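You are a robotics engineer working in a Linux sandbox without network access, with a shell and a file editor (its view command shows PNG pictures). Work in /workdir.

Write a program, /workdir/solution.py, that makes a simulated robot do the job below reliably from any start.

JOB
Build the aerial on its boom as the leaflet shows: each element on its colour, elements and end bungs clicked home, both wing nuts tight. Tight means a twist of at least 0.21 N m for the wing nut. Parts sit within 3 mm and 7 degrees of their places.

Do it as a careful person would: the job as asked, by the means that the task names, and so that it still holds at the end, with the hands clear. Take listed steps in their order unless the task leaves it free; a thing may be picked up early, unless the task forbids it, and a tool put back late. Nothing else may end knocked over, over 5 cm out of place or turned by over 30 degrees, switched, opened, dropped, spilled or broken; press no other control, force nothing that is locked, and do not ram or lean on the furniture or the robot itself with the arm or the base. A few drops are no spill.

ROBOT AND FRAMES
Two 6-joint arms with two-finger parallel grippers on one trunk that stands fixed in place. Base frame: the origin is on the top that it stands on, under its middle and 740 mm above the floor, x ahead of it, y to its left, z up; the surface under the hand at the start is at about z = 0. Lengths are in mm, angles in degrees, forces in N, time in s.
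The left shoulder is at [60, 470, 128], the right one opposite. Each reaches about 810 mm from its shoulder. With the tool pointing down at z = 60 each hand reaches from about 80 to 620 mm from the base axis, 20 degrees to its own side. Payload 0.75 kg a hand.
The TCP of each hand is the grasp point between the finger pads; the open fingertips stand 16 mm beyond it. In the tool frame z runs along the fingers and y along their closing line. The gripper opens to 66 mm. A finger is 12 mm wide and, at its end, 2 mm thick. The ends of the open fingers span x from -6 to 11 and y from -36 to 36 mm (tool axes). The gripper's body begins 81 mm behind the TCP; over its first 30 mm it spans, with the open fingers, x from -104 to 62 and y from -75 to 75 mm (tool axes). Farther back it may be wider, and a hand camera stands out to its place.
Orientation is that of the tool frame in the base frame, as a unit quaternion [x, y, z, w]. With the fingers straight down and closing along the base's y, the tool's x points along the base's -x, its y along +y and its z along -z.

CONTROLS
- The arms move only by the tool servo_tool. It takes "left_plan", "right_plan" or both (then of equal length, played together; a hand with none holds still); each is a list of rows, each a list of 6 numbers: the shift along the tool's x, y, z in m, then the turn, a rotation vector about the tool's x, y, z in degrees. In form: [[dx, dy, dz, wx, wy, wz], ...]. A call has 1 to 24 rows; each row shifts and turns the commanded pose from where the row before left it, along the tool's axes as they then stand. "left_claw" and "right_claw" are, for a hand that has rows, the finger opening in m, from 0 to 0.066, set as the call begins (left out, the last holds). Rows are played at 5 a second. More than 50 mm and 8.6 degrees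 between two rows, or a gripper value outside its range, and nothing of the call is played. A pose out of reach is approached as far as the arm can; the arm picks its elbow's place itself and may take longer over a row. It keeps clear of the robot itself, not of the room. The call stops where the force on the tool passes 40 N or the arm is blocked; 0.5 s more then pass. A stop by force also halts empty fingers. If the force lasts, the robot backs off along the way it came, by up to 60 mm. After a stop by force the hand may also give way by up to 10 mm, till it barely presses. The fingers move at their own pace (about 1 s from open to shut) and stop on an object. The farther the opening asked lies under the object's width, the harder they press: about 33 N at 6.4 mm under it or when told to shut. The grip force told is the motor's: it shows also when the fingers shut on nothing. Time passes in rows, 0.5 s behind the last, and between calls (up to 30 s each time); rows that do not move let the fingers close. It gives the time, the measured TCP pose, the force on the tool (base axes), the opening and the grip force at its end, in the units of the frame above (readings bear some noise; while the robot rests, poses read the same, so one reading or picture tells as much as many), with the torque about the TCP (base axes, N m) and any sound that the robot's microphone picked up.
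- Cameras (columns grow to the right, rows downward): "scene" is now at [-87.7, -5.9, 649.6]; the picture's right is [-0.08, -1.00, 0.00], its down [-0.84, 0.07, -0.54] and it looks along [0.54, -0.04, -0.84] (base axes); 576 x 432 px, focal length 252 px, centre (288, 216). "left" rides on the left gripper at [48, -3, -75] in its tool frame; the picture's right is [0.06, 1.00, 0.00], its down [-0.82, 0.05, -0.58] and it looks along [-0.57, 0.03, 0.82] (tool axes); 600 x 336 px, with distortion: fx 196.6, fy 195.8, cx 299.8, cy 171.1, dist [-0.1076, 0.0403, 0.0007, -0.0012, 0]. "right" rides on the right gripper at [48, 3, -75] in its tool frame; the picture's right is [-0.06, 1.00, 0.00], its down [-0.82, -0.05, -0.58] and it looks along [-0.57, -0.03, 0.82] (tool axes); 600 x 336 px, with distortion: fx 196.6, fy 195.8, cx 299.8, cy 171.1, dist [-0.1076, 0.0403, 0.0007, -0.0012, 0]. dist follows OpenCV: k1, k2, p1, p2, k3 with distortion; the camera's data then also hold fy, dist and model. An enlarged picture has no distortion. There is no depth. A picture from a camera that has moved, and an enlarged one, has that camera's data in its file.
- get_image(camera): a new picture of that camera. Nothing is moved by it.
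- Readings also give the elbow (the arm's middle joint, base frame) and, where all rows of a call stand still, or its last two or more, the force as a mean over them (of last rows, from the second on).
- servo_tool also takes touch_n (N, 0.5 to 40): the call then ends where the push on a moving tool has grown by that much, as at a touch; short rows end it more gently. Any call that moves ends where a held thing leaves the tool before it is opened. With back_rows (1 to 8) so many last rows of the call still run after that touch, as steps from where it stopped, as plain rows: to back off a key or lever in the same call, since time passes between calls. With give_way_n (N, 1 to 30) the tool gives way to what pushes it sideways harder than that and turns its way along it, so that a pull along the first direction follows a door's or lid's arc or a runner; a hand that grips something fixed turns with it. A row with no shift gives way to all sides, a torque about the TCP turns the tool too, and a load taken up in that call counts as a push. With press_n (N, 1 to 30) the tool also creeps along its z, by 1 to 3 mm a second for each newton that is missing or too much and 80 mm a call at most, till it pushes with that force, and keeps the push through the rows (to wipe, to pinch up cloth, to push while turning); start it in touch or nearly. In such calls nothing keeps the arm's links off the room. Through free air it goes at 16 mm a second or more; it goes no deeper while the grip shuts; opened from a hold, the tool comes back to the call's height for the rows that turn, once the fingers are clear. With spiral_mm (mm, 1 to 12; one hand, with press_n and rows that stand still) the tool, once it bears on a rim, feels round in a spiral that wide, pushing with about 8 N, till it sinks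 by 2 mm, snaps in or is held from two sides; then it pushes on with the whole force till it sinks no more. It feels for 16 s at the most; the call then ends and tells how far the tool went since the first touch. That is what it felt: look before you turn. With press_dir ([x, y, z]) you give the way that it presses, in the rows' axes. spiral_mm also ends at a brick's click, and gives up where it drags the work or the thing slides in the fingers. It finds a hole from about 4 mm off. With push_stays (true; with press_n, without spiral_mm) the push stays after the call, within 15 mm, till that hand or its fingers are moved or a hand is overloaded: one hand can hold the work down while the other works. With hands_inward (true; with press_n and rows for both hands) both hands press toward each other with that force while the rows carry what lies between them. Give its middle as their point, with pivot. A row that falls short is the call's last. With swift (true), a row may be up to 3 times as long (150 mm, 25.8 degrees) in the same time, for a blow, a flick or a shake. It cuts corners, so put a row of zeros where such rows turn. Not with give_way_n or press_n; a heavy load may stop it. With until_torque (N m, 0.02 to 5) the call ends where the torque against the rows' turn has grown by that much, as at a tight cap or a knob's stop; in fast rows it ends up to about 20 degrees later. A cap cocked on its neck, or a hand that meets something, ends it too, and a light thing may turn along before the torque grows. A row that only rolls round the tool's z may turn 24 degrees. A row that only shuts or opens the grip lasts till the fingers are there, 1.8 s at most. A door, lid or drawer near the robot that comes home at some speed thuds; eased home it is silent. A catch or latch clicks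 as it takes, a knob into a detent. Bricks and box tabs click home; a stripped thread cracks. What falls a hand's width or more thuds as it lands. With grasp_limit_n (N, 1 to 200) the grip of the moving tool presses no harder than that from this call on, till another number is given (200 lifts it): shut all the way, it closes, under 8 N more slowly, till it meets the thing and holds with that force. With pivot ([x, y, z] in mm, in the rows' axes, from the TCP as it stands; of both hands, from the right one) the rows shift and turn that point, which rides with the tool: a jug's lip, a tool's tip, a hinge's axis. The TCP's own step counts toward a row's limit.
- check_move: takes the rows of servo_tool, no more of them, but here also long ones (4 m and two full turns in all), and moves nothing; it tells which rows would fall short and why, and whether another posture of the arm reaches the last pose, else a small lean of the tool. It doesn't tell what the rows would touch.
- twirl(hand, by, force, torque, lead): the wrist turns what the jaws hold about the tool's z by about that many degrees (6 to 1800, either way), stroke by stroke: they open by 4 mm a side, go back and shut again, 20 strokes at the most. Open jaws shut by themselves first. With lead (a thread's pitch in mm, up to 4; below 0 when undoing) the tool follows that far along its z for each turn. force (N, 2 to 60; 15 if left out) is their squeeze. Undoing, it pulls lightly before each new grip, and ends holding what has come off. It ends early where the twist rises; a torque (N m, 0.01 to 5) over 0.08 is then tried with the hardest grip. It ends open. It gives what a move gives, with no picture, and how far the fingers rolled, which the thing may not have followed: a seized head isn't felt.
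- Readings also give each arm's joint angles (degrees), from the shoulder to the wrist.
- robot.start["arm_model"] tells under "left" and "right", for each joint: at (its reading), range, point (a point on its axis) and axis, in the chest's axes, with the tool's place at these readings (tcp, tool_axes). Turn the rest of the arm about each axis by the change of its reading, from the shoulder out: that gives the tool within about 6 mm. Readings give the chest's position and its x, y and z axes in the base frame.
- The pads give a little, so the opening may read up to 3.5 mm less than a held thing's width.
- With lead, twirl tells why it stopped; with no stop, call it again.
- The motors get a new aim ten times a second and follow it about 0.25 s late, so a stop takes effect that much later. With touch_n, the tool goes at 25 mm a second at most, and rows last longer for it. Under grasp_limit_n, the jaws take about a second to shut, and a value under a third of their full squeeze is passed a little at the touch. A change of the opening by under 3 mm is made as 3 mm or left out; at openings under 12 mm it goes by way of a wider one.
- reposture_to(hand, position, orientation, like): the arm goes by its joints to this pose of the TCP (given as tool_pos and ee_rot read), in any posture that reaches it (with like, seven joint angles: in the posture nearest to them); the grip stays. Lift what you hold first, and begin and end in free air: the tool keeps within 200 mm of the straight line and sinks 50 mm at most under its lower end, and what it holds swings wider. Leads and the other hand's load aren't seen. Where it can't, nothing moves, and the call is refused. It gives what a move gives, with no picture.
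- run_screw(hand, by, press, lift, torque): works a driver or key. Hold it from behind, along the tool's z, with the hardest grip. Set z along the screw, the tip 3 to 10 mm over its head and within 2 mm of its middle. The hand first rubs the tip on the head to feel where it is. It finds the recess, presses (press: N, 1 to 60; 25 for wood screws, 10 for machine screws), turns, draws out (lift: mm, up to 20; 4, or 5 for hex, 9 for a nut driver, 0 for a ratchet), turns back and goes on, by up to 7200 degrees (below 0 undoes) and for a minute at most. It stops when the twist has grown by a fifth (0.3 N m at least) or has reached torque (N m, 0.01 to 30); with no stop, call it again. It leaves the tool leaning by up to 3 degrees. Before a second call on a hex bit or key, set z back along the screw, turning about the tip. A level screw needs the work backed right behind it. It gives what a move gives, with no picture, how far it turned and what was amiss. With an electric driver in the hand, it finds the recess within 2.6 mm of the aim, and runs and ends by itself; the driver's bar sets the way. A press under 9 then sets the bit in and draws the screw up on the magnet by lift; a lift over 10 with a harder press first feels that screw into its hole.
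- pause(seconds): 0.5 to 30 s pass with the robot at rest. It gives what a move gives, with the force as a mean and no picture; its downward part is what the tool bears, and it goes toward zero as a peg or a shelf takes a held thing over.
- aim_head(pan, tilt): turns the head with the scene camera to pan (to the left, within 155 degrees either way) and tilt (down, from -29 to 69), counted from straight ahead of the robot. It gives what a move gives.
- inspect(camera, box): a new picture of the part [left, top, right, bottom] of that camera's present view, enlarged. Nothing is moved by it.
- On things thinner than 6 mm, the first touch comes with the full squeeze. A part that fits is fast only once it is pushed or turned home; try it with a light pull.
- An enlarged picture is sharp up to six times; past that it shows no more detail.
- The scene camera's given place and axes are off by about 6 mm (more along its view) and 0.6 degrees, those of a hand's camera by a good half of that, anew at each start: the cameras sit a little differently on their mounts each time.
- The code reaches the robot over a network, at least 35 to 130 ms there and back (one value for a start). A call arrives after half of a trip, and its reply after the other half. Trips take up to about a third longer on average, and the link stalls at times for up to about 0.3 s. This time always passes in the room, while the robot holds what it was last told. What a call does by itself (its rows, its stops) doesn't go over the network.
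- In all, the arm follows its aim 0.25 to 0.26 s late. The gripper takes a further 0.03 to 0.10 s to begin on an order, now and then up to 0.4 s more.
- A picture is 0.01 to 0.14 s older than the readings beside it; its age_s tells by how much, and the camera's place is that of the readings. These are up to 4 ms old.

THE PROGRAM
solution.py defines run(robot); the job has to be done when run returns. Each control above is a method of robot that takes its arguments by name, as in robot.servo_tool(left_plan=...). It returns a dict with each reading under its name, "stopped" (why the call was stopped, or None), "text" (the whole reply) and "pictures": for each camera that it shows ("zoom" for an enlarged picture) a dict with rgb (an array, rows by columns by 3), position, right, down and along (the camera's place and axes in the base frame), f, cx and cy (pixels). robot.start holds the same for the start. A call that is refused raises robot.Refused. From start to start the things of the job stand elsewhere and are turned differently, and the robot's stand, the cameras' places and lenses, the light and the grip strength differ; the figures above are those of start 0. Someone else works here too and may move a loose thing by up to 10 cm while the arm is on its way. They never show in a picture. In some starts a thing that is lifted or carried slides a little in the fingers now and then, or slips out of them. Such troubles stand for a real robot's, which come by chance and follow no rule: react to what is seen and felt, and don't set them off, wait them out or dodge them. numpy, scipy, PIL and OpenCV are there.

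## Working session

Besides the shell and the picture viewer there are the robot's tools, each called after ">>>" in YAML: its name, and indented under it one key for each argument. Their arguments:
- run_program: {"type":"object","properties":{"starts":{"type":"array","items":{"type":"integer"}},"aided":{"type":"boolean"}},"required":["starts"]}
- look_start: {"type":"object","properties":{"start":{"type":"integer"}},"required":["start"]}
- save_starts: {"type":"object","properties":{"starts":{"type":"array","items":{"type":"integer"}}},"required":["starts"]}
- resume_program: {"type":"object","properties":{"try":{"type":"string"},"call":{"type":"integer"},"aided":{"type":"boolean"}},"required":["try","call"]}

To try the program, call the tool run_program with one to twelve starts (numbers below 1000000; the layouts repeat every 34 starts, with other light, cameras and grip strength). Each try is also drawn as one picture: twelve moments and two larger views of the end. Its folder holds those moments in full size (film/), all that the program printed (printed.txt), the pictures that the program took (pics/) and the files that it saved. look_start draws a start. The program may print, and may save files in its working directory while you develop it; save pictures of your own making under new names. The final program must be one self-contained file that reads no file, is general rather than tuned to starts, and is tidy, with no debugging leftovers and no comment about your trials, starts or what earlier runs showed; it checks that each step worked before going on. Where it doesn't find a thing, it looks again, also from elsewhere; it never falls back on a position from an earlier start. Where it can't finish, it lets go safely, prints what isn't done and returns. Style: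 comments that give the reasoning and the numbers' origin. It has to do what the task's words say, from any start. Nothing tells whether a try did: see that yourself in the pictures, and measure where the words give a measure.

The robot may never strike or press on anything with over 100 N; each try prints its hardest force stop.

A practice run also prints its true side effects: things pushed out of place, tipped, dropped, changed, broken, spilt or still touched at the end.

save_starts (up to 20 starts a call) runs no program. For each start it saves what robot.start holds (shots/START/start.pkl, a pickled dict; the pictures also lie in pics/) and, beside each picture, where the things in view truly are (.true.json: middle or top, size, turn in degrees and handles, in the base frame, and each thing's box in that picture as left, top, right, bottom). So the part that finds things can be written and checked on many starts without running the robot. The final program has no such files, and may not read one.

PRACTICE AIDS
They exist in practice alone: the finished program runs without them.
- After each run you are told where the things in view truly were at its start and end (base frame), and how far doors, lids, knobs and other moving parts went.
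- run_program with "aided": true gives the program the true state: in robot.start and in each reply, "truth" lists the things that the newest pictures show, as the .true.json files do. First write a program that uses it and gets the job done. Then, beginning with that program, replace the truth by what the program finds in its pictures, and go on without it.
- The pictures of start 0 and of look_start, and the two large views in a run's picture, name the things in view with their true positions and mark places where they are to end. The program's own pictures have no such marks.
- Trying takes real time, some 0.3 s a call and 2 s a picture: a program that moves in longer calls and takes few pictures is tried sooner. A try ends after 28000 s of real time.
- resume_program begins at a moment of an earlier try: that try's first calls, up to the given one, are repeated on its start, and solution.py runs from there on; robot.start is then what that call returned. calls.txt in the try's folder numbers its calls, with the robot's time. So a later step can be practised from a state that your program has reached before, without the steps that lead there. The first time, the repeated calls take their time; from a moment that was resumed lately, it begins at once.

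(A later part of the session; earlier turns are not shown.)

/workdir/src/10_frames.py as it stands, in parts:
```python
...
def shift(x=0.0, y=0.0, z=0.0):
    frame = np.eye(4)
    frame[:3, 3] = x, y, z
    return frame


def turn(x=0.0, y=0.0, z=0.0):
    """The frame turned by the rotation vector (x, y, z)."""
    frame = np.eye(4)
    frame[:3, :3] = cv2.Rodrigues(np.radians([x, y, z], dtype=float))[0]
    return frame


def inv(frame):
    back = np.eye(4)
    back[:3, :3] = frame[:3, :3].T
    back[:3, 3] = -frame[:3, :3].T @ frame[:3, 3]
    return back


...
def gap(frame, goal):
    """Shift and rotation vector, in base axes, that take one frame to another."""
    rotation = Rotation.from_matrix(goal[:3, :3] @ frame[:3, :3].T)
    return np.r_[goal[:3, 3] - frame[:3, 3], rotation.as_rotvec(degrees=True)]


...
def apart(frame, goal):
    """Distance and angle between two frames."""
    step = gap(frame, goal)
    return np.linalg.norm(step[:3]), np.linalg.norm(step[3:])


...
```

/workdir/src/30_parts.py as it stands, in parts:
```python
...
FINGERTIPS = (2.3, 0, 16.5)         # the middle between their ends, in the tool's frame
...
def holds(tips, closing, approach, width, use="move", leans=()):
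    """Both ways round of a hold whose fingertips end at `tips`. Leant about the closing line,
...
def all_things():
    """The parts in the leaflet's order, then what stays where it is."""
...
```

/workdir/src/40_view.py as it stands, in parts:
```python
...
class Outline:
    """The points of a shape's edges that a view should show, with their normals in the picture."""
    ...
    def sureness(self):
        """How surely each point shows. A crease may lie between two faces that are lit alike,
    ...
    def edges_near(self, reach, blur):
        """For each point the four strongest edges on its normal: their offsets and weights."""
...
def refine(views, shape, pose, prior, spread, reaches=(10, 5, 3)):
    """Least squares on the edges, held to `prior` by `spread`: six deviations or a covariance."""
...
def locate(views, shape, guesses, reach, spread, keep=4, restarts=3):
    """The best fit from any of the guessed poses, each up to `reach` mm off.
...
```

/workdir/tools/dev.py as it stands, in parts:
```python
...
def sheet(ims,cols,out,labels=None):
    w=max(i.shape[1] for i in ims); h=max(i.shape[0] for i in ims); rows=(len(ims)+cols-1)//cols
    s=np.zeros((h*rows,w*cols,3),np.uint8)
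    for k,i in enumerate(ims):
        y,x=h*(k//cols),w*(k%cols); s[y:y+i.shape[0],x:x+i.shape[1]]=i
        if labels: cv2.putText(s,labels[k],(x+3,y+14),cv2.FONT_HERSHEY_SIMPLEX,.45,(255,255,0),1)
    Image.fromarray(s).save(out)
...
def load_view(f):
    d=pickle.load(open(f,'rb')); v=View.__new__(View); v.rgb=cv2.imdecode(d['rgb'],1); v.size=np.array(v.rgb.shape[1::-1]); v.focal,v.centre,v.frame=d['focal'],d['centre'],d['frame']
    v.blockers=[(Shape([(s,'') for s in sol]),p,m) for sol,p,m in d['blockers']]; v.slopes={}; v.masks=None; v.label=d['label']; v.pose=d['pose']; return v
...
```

View /workdir/runs/039_start16/film.png

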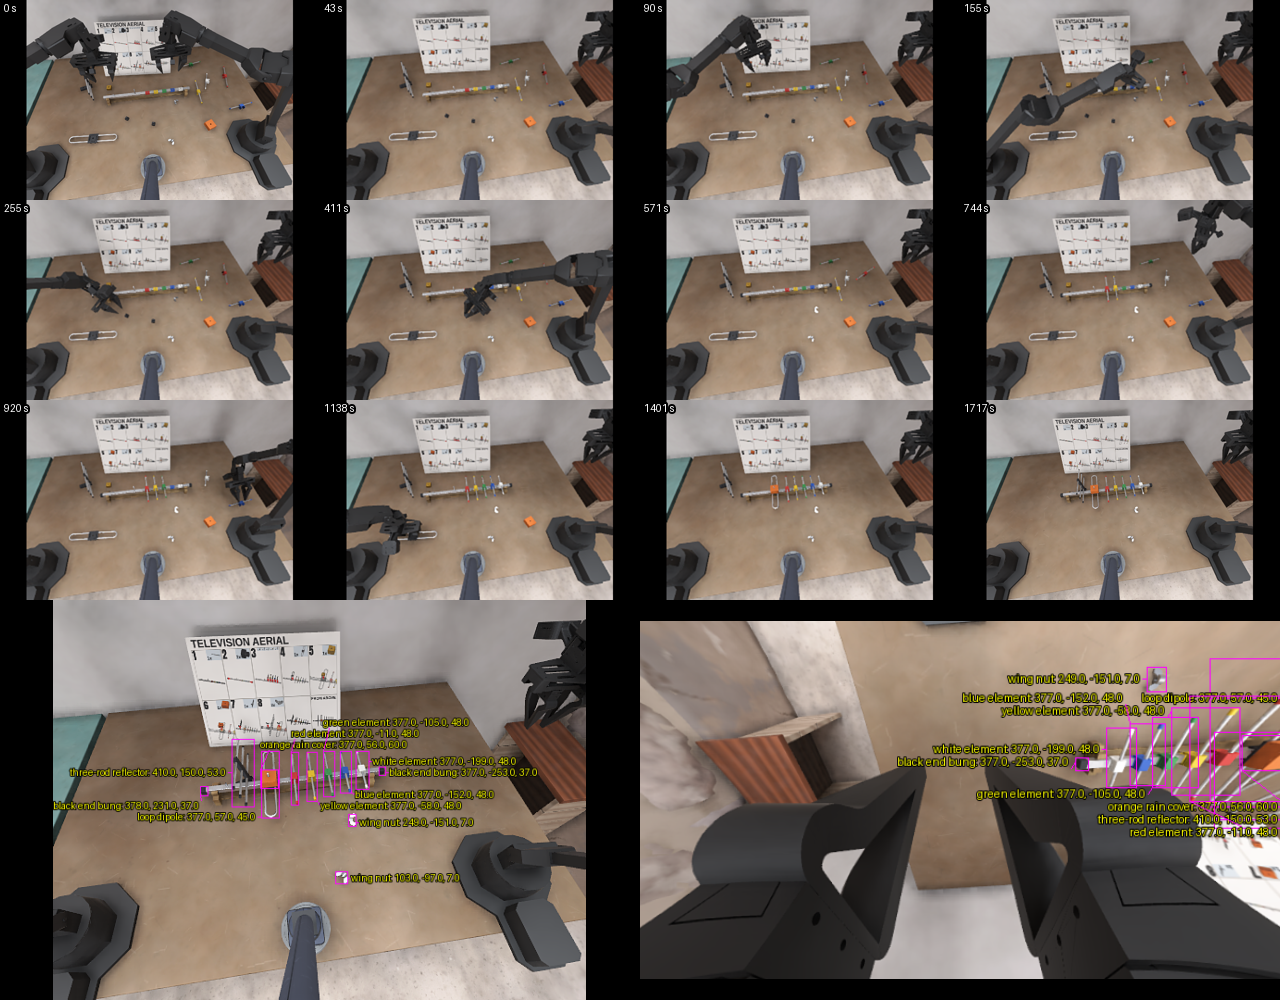

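```bash
cd /workdir && cat tools/sheet.py; R=runs/039_start16; python3 tools/sheet.py /tmp/a.png 3 0.62 $R/v204.jpg $R/v205.jpg $R/v212.jpg $R/v219.jpg $R/v220.jpg $R/v221.jpg $R/v222.jpg $R/v229.jpg $R/v231.jpg; ls $R/pics | tail -80 | head -30; grep -n "gone first" -A14 $R/printed.txt | cut -c1-150; awk -F'[# ]' '$2>=886 && $2<=912' $R/log.txt | cut -c1-250
```

```text
import sys
from PIL import Image, ImageDraw
# usage: sheet.py out cols scale files...
out=sys.argv[1]; cols=int(sys.argv[2]); sc=float(sys.argv[3]); fs=sys.argv[4:]
ims=[Image.open(f).convert('RGB') for f in fs]
ims=[im.resize((int(im.width*sc),int(im.height*sc)),Image.LANCZOS) for im in ims]
w=max(i.width for i in ims); h=max(i.height for i in ims)
rows=(len(ims)+cols-1)//cols
s=Image.new('RGB',(w*cols,h*rows))
for k,im in enumerate(ims):
    s.paste(im,(w*(k%cols),h*(k//cols)))
    ImageDraw.Draw(s).text((w*(k%cols)+3,h*(k//cols)+3),'/'.join(fs[k].split('/')[-3::2]),fill=(255,0,255))
s.save(out)
892_zoom.json
892_zoom.png
896_zoom.json
896_zoom.png
899_zoom.json
899_zoom.png
904_zoom.json
904_zoom.png
908_zoom.json
908_zoom.png
909_zoom.json
909_zoom.png
912_zoom.json
912_zoom.png
916_zoom.json
916_zoom.png
921_zoom.json
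921_zoom.png
923_zoom.json
923_zoom.png
924_zoom.json
924_zoom.png
925_zoom.json
925_zoom.png
926_zoom.json
926_zoom.png
927_zoom.json
927_zoom.png
928_zoom.json
928_zoom.png
118:  gone first nut 0.0
119-[v101]  search first nut [127. 443.] 0.43 0.0
120-[v102]  search first nut [ 87. 397.] 0.11 0.0
121-[v103]  search first nut [ 129. -439.] 0.31 0.0
122-[v104]  search first nut [ 125. -425.] 0.24 0.0
123-[v105]  search first nut [  92. -391.] 0.42 0.0
124-[v106]  search first nut [  79. -384.] 0.25 0.0
125-[v107]  search first nut [  50. -668.] 0.56 0.56
126-MOVE 290 red element right 10 move [ 452. -500.    9.] [ 440. -500.]
127-[v108]  spot red element 0.66 [-1.82 -0.44  0.44  0.04 -0.15  0.02]
128-[v109]  spot red element 0.74 [ 0.36  1.05 -0.71  0.1   0.37  0.7 ]
129-  closed 21.2 22 [0.17 0.39 0.29 0.02 0.01 0.2 ]
130-  grip red element 0.7 0.7 [-0.56 -0.43 -0.44  1.4  -0.06  0.28] [-0.55 -0.43 -0.46  1.42 -0.06  0.28] 21.2
131-[v110]  grip red element 0.72 0.73 [ 0.33  0.03  0.17 -0.05  1.    0.11] [ 0.32  0.03  0.14 -0.07  0.94  0.1 ] 21.2
132-[v111][v112]  spot red element 0.67 [ 2.03  1.11  0.24  0.4   0.44 -1.1 ]
#886 [1349] servo_tool {'left_plan': 4} t=1587 p=[371.2 128.2 120.6] q=[  55.7   14.9    0.    93.9  -21.6   61.1 -112.4] F=[-0.5 -1.  -0.9] T=[-0.01  0.02 -0.03] w=9.0 g=34 | 
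#887 [1350] servo_tool {'left_plan': 4} t=1588 p=[370.7 127.6 121.4] q=[  55.7   14.8    0.    93.8  -21.3   61.  -112.8] F=[-0.4  0.6 -1.8] T=[-0.06 -0.04 -0.02] w=9.0 g=33 | 
#888 [1351] servo_tool {'left_plan': 4} t=1589 p=[371.5 127.2 122.6] q=[  55.7   14.8    0.    93.7  -21.4   61.1 -112.7] F=[-0.1  1.3 -1.6] T=[-0.07 -0.02 -0.06] w=9.0 g=33 | 
#889 [1352] servo_tool {'left_plan': 4} t=1591 p=[371.3 126.9 123.1] q=[  55.7   14.8    0.    93.6  -21.4   61.2 -112.7] F=[ 0.3  0.  -0.8] T=[-0.11 -0.05 -0.04] w=9.0 g=32 | 
#890 [1354] servo_tool {'left_plan': 9} t=1593 p=[371.1 124.9 119.3] q=[  55.9   14.8    0.    94.5  -21.8   59.6 -111.5] F=[ 0.2 -1.  -0.5] T=[0.03 0.   0.01] w=9.0 g=33 | 
#891 [1355] servo_tool {'left_plan': 7} t=1595 p=[368.5 126.7 113.4] q=[  55.8   15.1    0.    95.1  -21.3   59.5 -111.7] F=[ 0.34 -0.05  0.85] T=[ 0.04 -0.02  0.  ] w=9.0 g=33 | 
#892 [1357] servo_tool {'left_plan': 5} t=1597 p=[368.  127.7 112.9] q=[  55.8   15.1    0.    95.1  -21.3   59.7 -111.8] F=[ 0.1  -0.63 -0.57] T=[0.06 0.01 0.01] w=9.0 g=33 | 
#893 [1358] servo_tool {'left_plan': 4} t=1598 p=[368.  127.7 112.7] q=[  55.8   15.1    0.    95.1  -21.3   59.6 -111.8] F=[ 1.2  -1.86  0.33] T=[0.08 0.01 0.04] w=9.0 g=33 | 
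#894 [1358] inspect {'camera': 'left', 'box': [129, 63, 483, 261]} | 
#895 [1361] servo_tool {'left_plan': 6} t=1601 p=[370.5 126.9 106.2] q=[  55.8   15.9    0.    95.4  -21.9   58.7 -111.4] F=[ 0.2 -1.6 -0.7] T=[0.06 0.03 0.05] w=9.0 g=32 | 
#896 [1364] servo_tool {'left_plan': 6} t=1603 p=[371.5 126.5 105.5] q=[  55.8   15.9    0.    95.7  -22.2   58.  -111. ] F=[ 0.24 -2.13 11.35] T=[ 0.06  0.12 -0.02] w=9.0 g=33 | 
#897 [1367] servo_tool {'left_plan': 6} t=1605 p=[371.5 126.4 105.5] q=[  55.8   15.9    0.    95.7  -22.2   58.  -111.1] F=[-0.96 -0.37  4.67] T=[0.2  0.2  0.06] w=9.0 g=33 | 
#898 [1369] servo_tool {'left_plan': 4} t=1606 p=[371.5 126.3 105.5] q=[  55.8   15.8    0.    95.7  -22.2   57.9 -111.1] F=[-0.54 -0.49  4.18] T=[0.09 0.16 0.06] w=9.0 g=33 | 
#899 [1371] servo_tool {'left_claw': 0.019, 'left_plan': 7} t=1609 p=[371.7 125.7 105.1] q=[  55.8   15.8    0.    95.8  -22.3   57.6 -111. ] F=[ 0.67 -1.43  1.01] T=[0.08 0.08 0.03] w=19.1 g=0 | 
#900 [1372] servo_tool {'left_plan': 7} t=1611 p=[360.3 127.8 125.5] q=[  57.    13.7    0.    94.7  -21.7   62.2 -111.4] F=[ 0.9  0.6 -0.8] T=[0.04 0.   0.  ] w=19.1 g=0 | 
#901 [1372] inspect {'camera': 'left', 'box': [190, 89, 310, 156]} | 
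#902 [1375] pause {'seconds': 0.5} | 
#903 [1376] servo_tool {'left_claw': 0.027, 'left_plan': 7} t=1615 p=[360.4 127.9 126.4] q=[  57.    13.6    0.    94.6  -21.7   62.2 -111.4] F=[ 0.67 -0.66 -0.51] T=[0.07 0.   0.02] w=27.0 g=0 | 
#904 [1377] servo_tool {'left_plan': 7} t=1617 p=[350.3 126.8 153.9] q=[  58.2   11.5    0.    92.2  -21.    67.  -112.1] F=[ 0.3 -1.2 -1. ] T=[-0.04  0.    0.01] w=27.0 g=0 | 
#905 [1377] pause {'seconds': 0.5} | 
#906 [1380] servo_tool {'left_plan': 24} t=1623 p=[343.5 387.7 264.4] q=[ 20.5 -14.8   0.   99.3  -6.5  91.3 -35.3] F=[ 2.8 -1.2  2.2] T=[-0.02 -0.11  0.  ] w=27.0 g=0 | 
#907 [1382] servo_tool {'left_plan': 16} t=1627 p=[262.6 467.9 300.4] q=[ -0.3 -28.3   0.  102.9   0.9 104.5   4.1] F=[ 1.4 -0.6  2. ] T=[-0.01  0.11  0.04] w=27.0 g=0 | 
#908 [1383] inspect {'camera': 'scene', 'box': [357, 185, 576, 349]} | 
#909 [1383] inspect {'camera': 'scene', 'box': [211, 201, 452, 382]} | 
#910 [1384] inspect {'camera': 'scene', 'box': [0, 220, 265, 419]} | 
#911 [1384] inspect {'camera': 'scene', 'box': [341, 82, 542, 233]} | 
#912 [1385] inspect {'camera': 'scene', 'box': [213, 104, 397, 242]} | 
```

View /tmp/a.png

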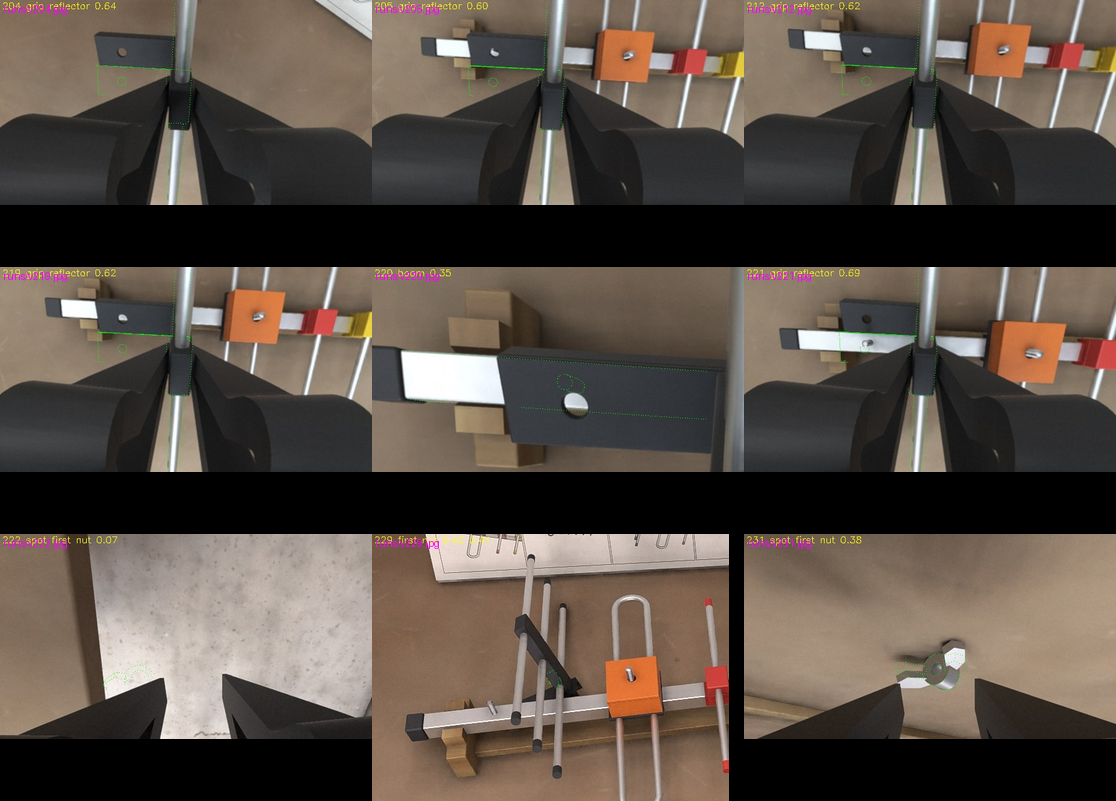

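```bash
cd /workdir && sed 's/\[v\([0-9]*\)\]/<\1>/g' runs/039_start19/printed.txt | grep  "MOVE\|Trying\|peck\|stroke\|twist\|gone\|seat\|fork\|STATE" | cut -c1-130 | head -170; echo; grep -h "  grip" runs/039_start19/printed.txt | sed 's/\[v\([0-9]*\)\]/<\1>/g' | awk '{print}' | python3 -c "
import sys,re,numpy as np
for l in sys.stdin:
    m=re.findall(r'\[([^\]]*)\]',l); a,b=[np.array(x.split(),float) for x in m[-2:]]
    if np.abs(b[:3]).max()>3 or np.abs(b[3:]).max()>5 or np.abs(a[:3]).max()>2.5: print(l.strip()[:190])
"
```

```text
STATE 143 wall 267 cpu 118 sim 273
MOVE 151 first bung left 10 move [317.  30.  12.] [270.  34.]
STATE 173 wall 300 cpu 121 sim 328
MOVE 182 first bung right 0 mount [261.  38.   9.] mount
<103>  seat first bung 0.83 [ 0.08 -0.07  0.03  0.06 -0.14 -0.62]
STATE 230 wall 368 cpu 125 sim 423
MOVE 239 second bung right 11 move [261. -68.  12.] [266. -60.]
STATE 259 wall 402 cpu 127 sim 482
MOVE 267 second bung left 5 mount [260. -49.   8.] mount
<117>  seat second bung 0.97 [-0.76  0.04 -1.35  0.06 -0.09 -0.05]
STATE 310 wall 471 cpu 131 sim 566
MOVE 319 first nut right 17 move [ 442. -275.    7.] [ 230. -311.]
STATE 337 wall 506 cpu 136 sim 613
MOVE 345 red element right 10 move [ 382. -645.    9.] [ 470. -500.]
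<125>Trying again: no clear way for the right hand
STATE 368 wall 554 cpu 146 sim 676
MOVE 376 red element right 10 move [ 469. -500.    9.] [ 470. -500.]
Trying again: the red element is not where it was
STATE 384 wall 577 cpu 153 sim 704
MOVE 393 red element right 10 move [ 516. -436.    9.] [ 470. -470.]
STATE 413 wall 619 cpu 159 sim 756
MOVE 421 red element right 0 mount [ 471. -470.   11.] mount
<142>  seat red element 0.6 [ 0.06  0.28  0.46  0.43 -0.45 -0.14]
STATE 450 wall 668 cpu 164 sim 817
MOVE 458 yellow element right 12 move [ 387. -389.    9.] [ 470. -398.]
STATE 478 wall 709 cpu 169 sim 869
MOVE 486 yellow element right 10 move [ 471. -410.    9.] [ 470. -410.]
STATE 503 wall 742 cpu 173 sim 913
MOVE 511 yellow element right 0 mount [ 471. -410.   12.] mount
<159>  seat yellow element 0.58 [-0.03  0.24  0.33  0.64 -0.42 -0.1 ]
STATE 541 wall 795 cpu 180 sim 975
MOVE 549 green element right 10 move [ 337. -478.    9.] [ 350. -470.]
STATE 568 wall 830 cpu 184 sim 1022
MOVE 575 green element right 0 mount [ 352. -472.   12.] mount
<171>  seat green element 0.4 [-0.86  0.05  0.14  0.09  0.2  -1.72]
STATE 605 wall 885 cpu 190 sim 1082
MOVE 613 blue element right 11 move [ 539. -590.    9.] [ 500. -500.]
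STATE 632 wall 926 cpu 193 sim 1135
MOVE 640 blue element right 0 mount [ 500. -500.   12.] mount
<183>  seat blue element 0.63 [-0.07  0.21 -0.84 -1.08  0.07  0.2 ]
STATE 669 wall 975 cpu 198 sim 1192
MOVE 676 white element right 11 move [ 209. -473.    9.] [ 260. -440.]
STATE 692 wall 1009 cpu 204 sim 1229
MOVE 700 white element right 0 mount [ 262. -440.   13.] mount
<195>  seat white element 0.66 [-0.1  -0.1  -0.2  -1.15  0.14  0.42]
STATE 726 wall 1056 cpu 210 sim 1282
MOVE 733 dipole left 0 mount [464. 400.   9.] [260.  10.]
STATE 749 wall 1089 cpu 216 sim 1320
MOVE 757 dipole right 0 mount [261.  10.  10.] mount
  peck [0. 0.] [-0.44 -0.68 31.9   0.13  0.31  0.13] past entry 6.1 [-0.3 -0.7 -1.2]
<208>  seat dipole 0.64 [ 0.57 -0.39  0.   -0.14 -0.13 -0.18]
STATE 791 wall 1160 cpu 226 sim 1392
MOVE 799 block right 0 mount [ 257. -203.    8.] mount
  peck [0. 0.] [-0.21 -0.66 28.27 -0.05 -0.13 -0.01] past entry 5.7 [ 1.8  1.2 -0.4]
<216>  seat block 0.9 [-0.2  -0.73  1.14 -0.01  0.74  0.2 ]
STATE 829 wall 1219 cpu 231 sim 1453
MOVE 837 cover left 0 mount [309. 140.  11.] [260.  70.]
STATE 855 wall 1249 cpu 234 sim 1494
MOVE 863 cover right 0 mount [260.  70.  12.] mount
  peck [0. 0.] [ 0.01  1.72 11.77  0.45 -0.1  -0.09] past entry 3.2 [-0.5  0.3  0.1]
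<229>  seat cover 0.88 [ 0.4  -0.53  0.18 -0.19 -0.17  0.13]
STATE 900 wall 1320 cpu 240 sim 1571
MOVE 908 reflector left 0 mount [291. 239.  42.] mount
  peck [0. 0.] [-0.04 -0.42 10.29  0.   -0.08  0.  ] past entry 4.7 [ 3.3 -3.3  2.8]
<237>  seat reflector 0.68 [ 0.55 -0.65 -3.32  0.16 -0.25 -0.07]
Trying again: the reflector is not in its place
STATE 957 wall 1412 cpu 251 sim 1673
MOVE 965 reflector left 0 mount [262.  68.  40.] mount
  peck [0. 0.] [ 0.53  0.02  7.41 -0.06  0.14 -0.48] past entry 7.6 [ 2.4 -2.7  0.6]
<248>  seat reflector 0.66 [-0.23 -0.29 -2.98  0.31 -0.04  0.02]
Trying again: the reflector is not in its place
STATE 1019 wall 1516 cpu 264 sim 1785
MOVE 1027 reflector left 0 mount [261.  71.  40.] mount
  peck [0. 0.] [-0.76  0.24  8.09 -0.1   0.13  0.11] past entry 6.9 [ 0.8 -0.7 -1.6]
<259>  seat reflector 0.66 [ 0.02 -0.41 -4.21  0.43 -0.26 -0.02]
Trying again: the reflector is not in its place
STATE 1075 wall 1610 cpu 278 sim 1889
MOVE 1083 reflector left 0 mount [261.  69.  41.] mount
  peck [0. 0.] [-0.36 -0.25  6.15  0.11  0.32 -0.03] past entry 8.8 [ 0.   1.2 -0.5]
<270>  seat reflector 0.66 [ 0.09  0.11 -2.86  0.33 -0.14 -0.22]
STATE 1114 wall 1672 cpu 288 sim 1957
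MOVE 1122 first nut right 10 move [ 228. -320.    9.] [ 230. -320.]
STATE 1140 wall 1705 cpu 293 sim 2002
MOVE 1147 first nut right 0 mount [ 231. -320.   10.] mount
  peck [0. 0.] [ 1.18  0.41  2.35  0.24 -0.43  0.06] past entry 4.2 [-0.7 -1.3 -1.1]
<283>  seat first nut 0.73 [-0.17  1.05  1.65 -0.43 -0.16 -1.95]
  fork right 0 0
  stroke -125 160.0 False [ 1.28  0.73  1.86  0.14 -0.11 -0.14]
  stroke -64 160.0 False [ 2.48 -0.08 -1.82  0.14 -0.1  -0.22]
  stroke -63 160.0 False [ 0.59 -0.75 -0.25 -0.25  0.03  0.11]
  stroke -63 160.0 False [ 0.68 -1.19 -0.58  0.    0.08  0.06]
  stroke -63 160.0 False [ 1.2  -0.33  0.31 -0.09  0.    0.19]
  stroke -64 160.0 False [ 0.49 -1.35  0.28 -0.34 -0.05  0.36]
  stroke -64 160.0 False [-1.37 -0.68  0.58 -0.15  0.09  0.55]
  stroke -65 160.0 False [ 2.32  0.3   1.72  0.37 -0.22  0.24]
  stroke -55 160.0 False [-1.26 -1.31 -2.45 -0.22  0.19  0.45]
  stroke -64 160.0 False [ 0.92 -0.91  0.17  0.16  0.05  0.27]
  stroke -64 160.0 False [ 0.05 -1.96 -1.1  -0.17 -0.07  0.4 ]
  stroke -64 96.0 True [ 1.29 -2.63 -2.57 -0.35  0.06  0.26]
   twist 101.0 0.15 12.2 [-2.08 -3.83 -3.13] [-0.26 -1.14 -2.2  -0.23  0.21  0.16]
   twist 107.0 0.24 12.2 [ 0.28 -1.68 -1.02] [ 0.06 -1.37 -1.18 -0.43  0.11  0.22]
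   twist 113.0 0.27 12.4 [ 0.11 -2.74 -0.16] [ 0.47 -1.44 -1.19 -0.33  0.13  0.15]
   twist 119.0 0.29 12.4 [-0.81 -4.1  -1.  ] [ 0.58 -1.43 -1.39 -0.38  0.11  0.18]
   twist 125.0 0.36 12.4 [ 0.52 -3.96 -0.36] [ 0.7  -1.45 -1.39 -0.36  0.19  0.14]
   twist 131.0 0.4 12.4 [ 0.43 -5.85 -0.39] [ 0.74 -1.38 -1.29 -0.22  0.03  0.18]
   twist 137.0 0.44 12.7 [-1.5  -9.42 -1.74] [ 0.89 -1.15 -0.9  -0.18  0.1   0.17]
   twist 144.0 0.46 12.7 [ -3.34 -12.66  -4.85] [ 1.25 -0.72 -0.38 -0.21 -0.08  0.26]
   twist 150.0 0.51 12.9 [ -1.36 -10.45  -2.87] [ 1.08 -0.64 -0.59 -0.02 -0.18  0.29]
   twist 156.0 0.5 12.9 [ 1.79 -6.39 -3.24] [ 0.54 -0.38  0.03 -0.05 -0.19  0.39]
STATE 1343 wall 2080 cpu 309 sim 2358
MOVE 1351 second nut right 29 move [ 123. -276.    7.] [ 140. -110.]
STATE 1372 wall 2112 cpu 311 sim 2404
MOVE 1380 second nut left 0 mount [ 141. -110.   12.] mount
<305>Trying again: the second nut has swung round in the fingers
<306>Trying again: there is no room to put the second nut down
<307>Trying again: there is no room to put the second nut down
<308>Trying again: there is no room to put the second nut down
<309>Trying again: there is no room to put the second nut down
STATE 1419 wall 2175 cpu 316 sim 2480

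grip first bung 0.79 0.81 [-0.2   0.02  1.03 -0.11  0.61  0.02] [ 1.72  0.   -0.04  0.02 11.68  0.  ] 15.9
grip first nut 0.44 0.51 [-1.1  -0.09 -0.75 -0.71  0.07  0.42] [-1.4   0.2  -1.79 -0.23 -5.44 -0.11] 7.1
<120>  grip first nut 0.55 0.63 [ 0.91  0.18  0.96  0.09  0.51 -1.06] [ 1.02 -0.12  2.14 -0.75  5.67 -0.22] 6.9
grip red element 0.25 0.63 [-0.36  0.26  2.77 -0.37 -0.54 -0.66] [  0.61  -0.01   0.78   0.46 -22.64  -0.39] 20.9
<174>  grip blue element 0.56 0.73 [ 1.06  0.01  2.63 -0.73  1.82  0.6 ] [ 2.95 -0.04  2.38  0.39  8.47  0.28] 21.4
grip white element 0.46 0.75 [ 1.12  0.14  2.04 -0.6   3.57  0.65] [ 0.09 -0.09  2.28  0.02  5.28  0.01] 21.4
<186>  grip white element 0.65 0.69 [ 0.69  0.04 -0.18  0.19  3.75 -0.03] [-0.88  0.02 -0.87  0.16 -5.55 -0.27] 21.4
<198>  grip dipole 0.66 0.66 [ 0.24 -0.03  4.91  0.22  0.22  0.12] [ 0.26 -0.03  4.9   0.19  0.29  0.1 ] 43.2
grip reflector 0.48 0.68 [ 4.88 -0.3   2.49  0.29  4.57 -0.12] [-0.06  0.56 12.07 -0.39 -2.81 -0.16] 9.0
<232>  grip reflector 0.62 0.64 [-0.12 -0.05  1.    0.08  2.01 -0.04] [-24.36  -0.25  -6.76   0.26 -16.44  -0.15] 9.0
<238>  grip reflector 0.67 0.68 [ 0.13  0.38  4.05 -0.31 -0.37  0.13] [ 0.06  0.36  4.17 -0.28 -0.38  0.14] 9.0
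grip reflector 0.64 0.66 [ 0.47  0.23 -0.89 -0.09  0.65 -0.31] [-24.02   0.18  -8.85   0.13 -19.69  -0.49] 9.0
<243>  grip reflector 0.62 0.64 [-0.22  0.55  4.93 -0.46 -0.42  0.08] [-0.23  0.57  4.99 -0.48 -0.45  0.11] 9.0
grip reflector 0.62 0.61 [-0.06 -0.62  0.42  0.51  0.4  -0.02] [-24.93   0.51  -6.42  -0.12 -19.81   0.14] 9.0
grip reflector 0.63 0.64 [-0.73  0.01 -0.62 -0.01  0.14  0.02] [-25.63   0.56  -7.03  -0.2  -19.95   0.17] 9.0
grip reflector 0.63 0.66 [ 0.89  0.24 -0.52 -0.09  0.62 -0.13] [-23.78   0.49  -7.89  -0.12 -19.61  -0.34] 9.0
<254>  grip reflector 0.61 0.66 [-0.21  0.18  0.33 -0.17 -0.06 -0.01] [-25.37   0.19  -6.1   -0.67 -21.55  -0.07] 9.0
grip reflector 0.59 0.64 [-0.23  0.11  0.24 -0.1  -0.11 -0.04] [-25.25   0.11  -6.06  -0.6  -21.41   0.23] 9.0
grip reflector 0.61 0.65 [ 1.01 -0.39 -1.28  0.34  0.22 -0.05] [-24.7    0.15  -5.87  -0.53 -21.14  -0.03] 9.0
<260>  grip reflector 0.63 0.64 [ 0.35  0.29  0.08 -0.23  0.29 -0.05] [-24.1    0.13  -8.1   -0.01 -20.11  -0.35] 9.0
grip reflector 0.65 0.67 [ 0.28  0.34  0.29 -0.18  0.63 -0.24] [-24.24   0.47  -7.6   -0.12 -19.66  -0.54] 9.0
<265>  grip reflector 0.61 0.66 [-0.22  0.16  0.34 -0.15 -0.07  0.05] [-24.44  -1.51  -8.6    0.36 -21.85   0.01] 9.0
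grip reflector 0.62 0.62 [ 0.03  0.09  0.47 -0.06  0.28 -0.03] [-24.61   0.88  -7.27  -0.41 -20.33   0.04] 9.0
grip first nut 0.28 0.69 [-2.53 -0.16  0.78 -0.54 -1.5  -2.74] [ -5.67  -0.25   3.32   0.36 -18.57  -0.93] 7.1
<304>  grip second nut 0.31 0.33 [ 0.04  0.11  0.35 -1.46  0.55 -0.71] [-7.04 -7.65 -4.34 -8.99 -0.22  0.12] 11.7
grip second nut 0.31 0.52 [ 0.04  0.11  0.35 -1.46  0.55 -0.71] [20.14 -9.22  4.49 -3.13 70.3  -3.17] 11.7
grip second nut 0.51 0.65 [-0.07  0.11  0.12 -0.28  0.48 -0.37] [ 0.7   0.17 -1.   -0.51  5.21 -0.53] 11.7
```

```bash
cd /workdir && cat exp/b1.py | head -50; cat tools/dev.py; ls runs/03[4-9]*/v*.pkl | wc -l; for r in runs/03[4-9]*; do echo $r $(ls $r/v*.pkl 2>/dev/null | wc -l); done
```

```text
"""benchmark of locate on saved views: how often does a perturbed start come back to the pose found from the good one"""
exec(open('/workdir/tools/dev.py').read())
import re
T=all_things(); rng=np.random.default_rng(0)
files=sorted(f for p in sys.argv[1:] for f in glob.glob(p))
tot=bad=0; S={}; t=time.time(); ims=[]; labs=[]
for f in files:
    lab=pickle.load(open(f,'rb'))['label']; m=re.match(r'(spot|grip) (.*) [\d.]+$',lab)
    if not m or float(lab.split()[-1])<.25: continue
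    p=T[m[2]]; v=load_view(f)
    sp=p.kind.resting_spread if m[1]=='spot' else (3,3,3,2,2,2)
    fits=[]
    for k in range(5):
        g=nudge(v.pose@shift(*p.shape.middle),np.r_[rng.normal(0,1,3)*(3,3,1),rng.normal(0,1,3)*(.7,.7,1.5)]*(k>0))@shift(*-p.shape.middle)
        fits.append(locate([v],p.shape,[g],12,sp))
    best=max(fits,key=lambda f:f.support)
    e=[np.linalg.norm(v.project(carry(x.pose,p.shape.solids[0]))-v.project(carry(best.pose,p.shape.solids[0])),axis=1).max()/v.scale(best.pose[:3,3]) for x in fits]
    tot+=5; bad+=sum(x>1.2 for x in e); S.setdefault(m[2].split()[-1],[]).append(best.support)
    if max(e)>1.2:
        print(f[5:],lab,np.array(e),np.array([x.support for x in fits]))
        w=fits[int(np.argmax(e))]; im=overlay(v,[(p.shape,best.pose),(p.shape,w.pose)],2); c=(v.project(carry(best.pose,p.kind.core.mean(0)))*2).astype(int)
        ims.append(im[max(c[1]-150,0):c[1]+150,max(c[0]-150,0):c[0]+150]); labs.append(f[5:8]+f[-9:-4])
print(bad,'of',tot,'%.0fs'%(time.time()-t)); print({k:np.percentile(s,(0,10,50)).round(2).tolist() for k,s in S.items()})
if ims: sheet(ims[:24],6,'/tmp/a.png',labs)
import glob, pickle, json, time, sys
for f in sorted(glob.glob('/workdir/src/*.py')): exec(compile(open(f).read(),f,'exec'))
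np.set_printoptions(precision=2, suppress=True, linewidth=200)
from PIL import Image
def overlay(view,items,k=1):
    im=cv2.resize(view.rgb,None,fx=k,fy=k,interpolation=cv2.INTER_CUBIC).copy()
    for n,(shape,pose) in enumerate(items):
        o=Outline(view,shape,pose,spacing=3/k,limit=3000)
        for u in o.pixels:
            x,y=np.round((u+.5)*k-.5).astype(int); im[y,x]=[(0,255,0),(255,0,255),(0,255,255),(255,255,0)][n%4]
    return im
def sheet(ims,cols,out,labels=None):
    w=max(i.shape[1] for i in ims); h=max(i.shape[0] for i in ims); rows=(len(ims)+cols-1)//cols
    s=np.zeros((h*rows,w*cols,3),np.uint8)
    for k,i in enumerate(ims):
        y,x=h*(k//cols),w*(k%cols); s[y:y+i.shape[0],x:x+i.shape[1]]=i
        if labels: cv2.putText(s,labels[k],(x+3,y+14),cv2.FONT_HERSHEY_SIMPLEX,.45,(255,255,0),1)
    Image.fromarray(s).save(out)
def loadpic(path):
    d=json.load(open(path.replace('.png','.json'))); d['rgb']=np.array(Image.open(path).convert('RGB')); return d
def tool_of(r,h):
    T=shift(*r[h+'_tool_pos']); T[:3,:3]=Rotation.from_quat(r[h+'_ee_rot']).as_matrix(); return T
def fit_shape(make,par,free,data,iters=4,reach=5):
    """data: list of [view,pose,prior,spread]; fits the free parameters with the poses."""
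    for it in range(iters):
        shape=make(par); N=np.eye(len(free))*1/1.0**2; g=np.zeros(len(free)); sup=[]
        dV=[]
        for k in free:
            q=dict(par); q[k]+=1e-3; dV.append((make(q).corners-shape.corners)/1e-3)
        for d in data:
            view,pose,prior,spread=d
            pose,s,_=refine([view],shape,pose,pose,spread,(reach,3)); d[1]=pose; sup.append(s)
            o=Outline(view,shape,pose,spacing=2,limit=3000); off,w=o.edges_near(reach,1.0)
            wd=reach/2 if it<iters-2 else 1.2
            fits=w*np.exp(-.5*(off/wd)**2); pk=np.arange(len(o)),fits.argmax(1); r=off[pk]; w=fits[pk]/20
            cols=[]
            def col(P,e): return ((view.project(P)-o.pixels)*o.normals).sum(1)/e
            for j in range(6): cols.append(col(carry(nudge(pose,np.eye(6)[j]*1e-3),o.points),1e-3))
            for D in dV:
                a,b=D[shape.ends[o.edge]].transpose(1,0,2); cols.append(col(carry(pose,o.points+1e-3*(a+o.share[:,None]*(b-a))),1e-3))
            J=np.array(cols).T; A=(J.T*w)@J; bb=(J.T*w)@r; A[:6,:6]+=np.diag(1/np.square(spread))
            K=np.linalg.solve(A[:6,:6],A[:6,6:]); N+=A[6:,6:]-A[6:,:6]@K; g+=bb[6:]-K.T@bb[:6]
        st=np.linalg.solve(N,g)
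        for k,s in zip(free,st): par[k]+=s
    print({k:(round(float(par[k]),2),round(float(s),2)) for k,s in zip(free,np.sqrt(np.diag(np.linalg.inv(N))))},np.array(sup))
    return make(par)
def load_view(f):
    d=pickle.load(open(f,'rb')); v=View.__new__(View); v.rgb=cv2.imdecode(d['rgb'],1); v.size=np.array(v.rgb.shape[1::-1]); v.focal,v.centre,v.frame=d['focal'],d['centre'],d['frame']
    v.blockers=[(Shape([(s,'') for s in sol]),p,m) for sol,p,m in d['blockers']]; v.slopes={}; v.masks=None; v.label=d['label']; v.pose=d['pose']; return v
def views_of(pattern,word):
    return [load_view(f) for f in sorted(glob.glob(pattern)) if word in pickle.load(open(f,'rb'))['label']]
859
runs/034_start19 2
runs/035_start19 8
runs/036_start1 226
runs/037_start1 0
runs/038_start1 82
runs/039_start16 231
runs/039_start19 310
```

```bash
cd /workdir && cat > exp/g1.py <<'EOF'
exec(open('/workdir/tools/dev.py').read())
T=all_things(); p=T['reflector']; ims=[]; labs=[]
for f in ['runs/039_start16/v218.pkl','runs/039_start19/v239.pkl','runs/039_start19/v233.pkl']:
    v=load_view(f); print(v.label); tool=v.blockers[0][1]
    nominal=tool@inv(p.kind.holds[0].tool)
    nominal=min((tool@inv(h.tool) for h in p.kind.holds if h.use=='mount'),key=lambda q:apart(q,v.pose)[1])
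    sp=np.diag(np.square((3,3,3,2,2,2)))
    tips=tool@shift(*FINGERTIPS-5*Z)
    A=max((refine([v],p.shape,nominal@shift(z=z),nominal@shift(z=z),sp,(20,10,5,3)) for z in (0,-6,-12)),key=lambda f:f.support)
    B=max((locate([v],p.shape,[tips@turn(y=a)@inv(tips)@nominal],3,sp,restarts=0) for a in (20,-20)),key=lambda f:f.support)
    for F in (A,B):
        o=Outline(v,p.shape,F.pose); off,w=o.edges_near(3,1.); vote=(w*np.exp(-.5*(off/1.2)**2)).max(1); s=o.sureness()
        print(round(F.support,2),len(o),round(s.sum()),round((s*(vote-.35)).sum()),gap(inv(tool)@nominal,inv(tool)@F.pose))
        im=v.rgb.copy()
        for u,x,ss in zip(o.pixels,vote,s): cv2.circle(im,tuple(np.round(u).astype(int)),1+(ss>.5),(int(255*(1-x)),int(255*x),0),-1)
        ims.append(im); labs.append('%.2f'%F.support)
sheet(ims,2,'/tmp/a.png',labs)
EOF
python3 exp/g1.py
```

```text
grip reflector 0.66
0.55 442 225 48 [ 0.15  0.22 -0.88 -0.01  0.4  -0.44]
0.63 334 197 55 [-25.18   1.06  -7.    -0.45 -20.08  -0.12]
grip reflector 0.67
0.68 285 151 52 [ 0.79  0.86 16.47 -0.58  0.39 -0.25]
0.56 232 170 34 [-19.72  -0.98  -1.97   0.04 -19.74   0.26]
grip reflector 0.62
0.64 293 154 44 [-0.    0.53 12.87 -0.33  0.4  -0.24]
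0.53 536 255 48 [-22.13   1.9   -1.37  -0.28 -20.89   0.14]
```

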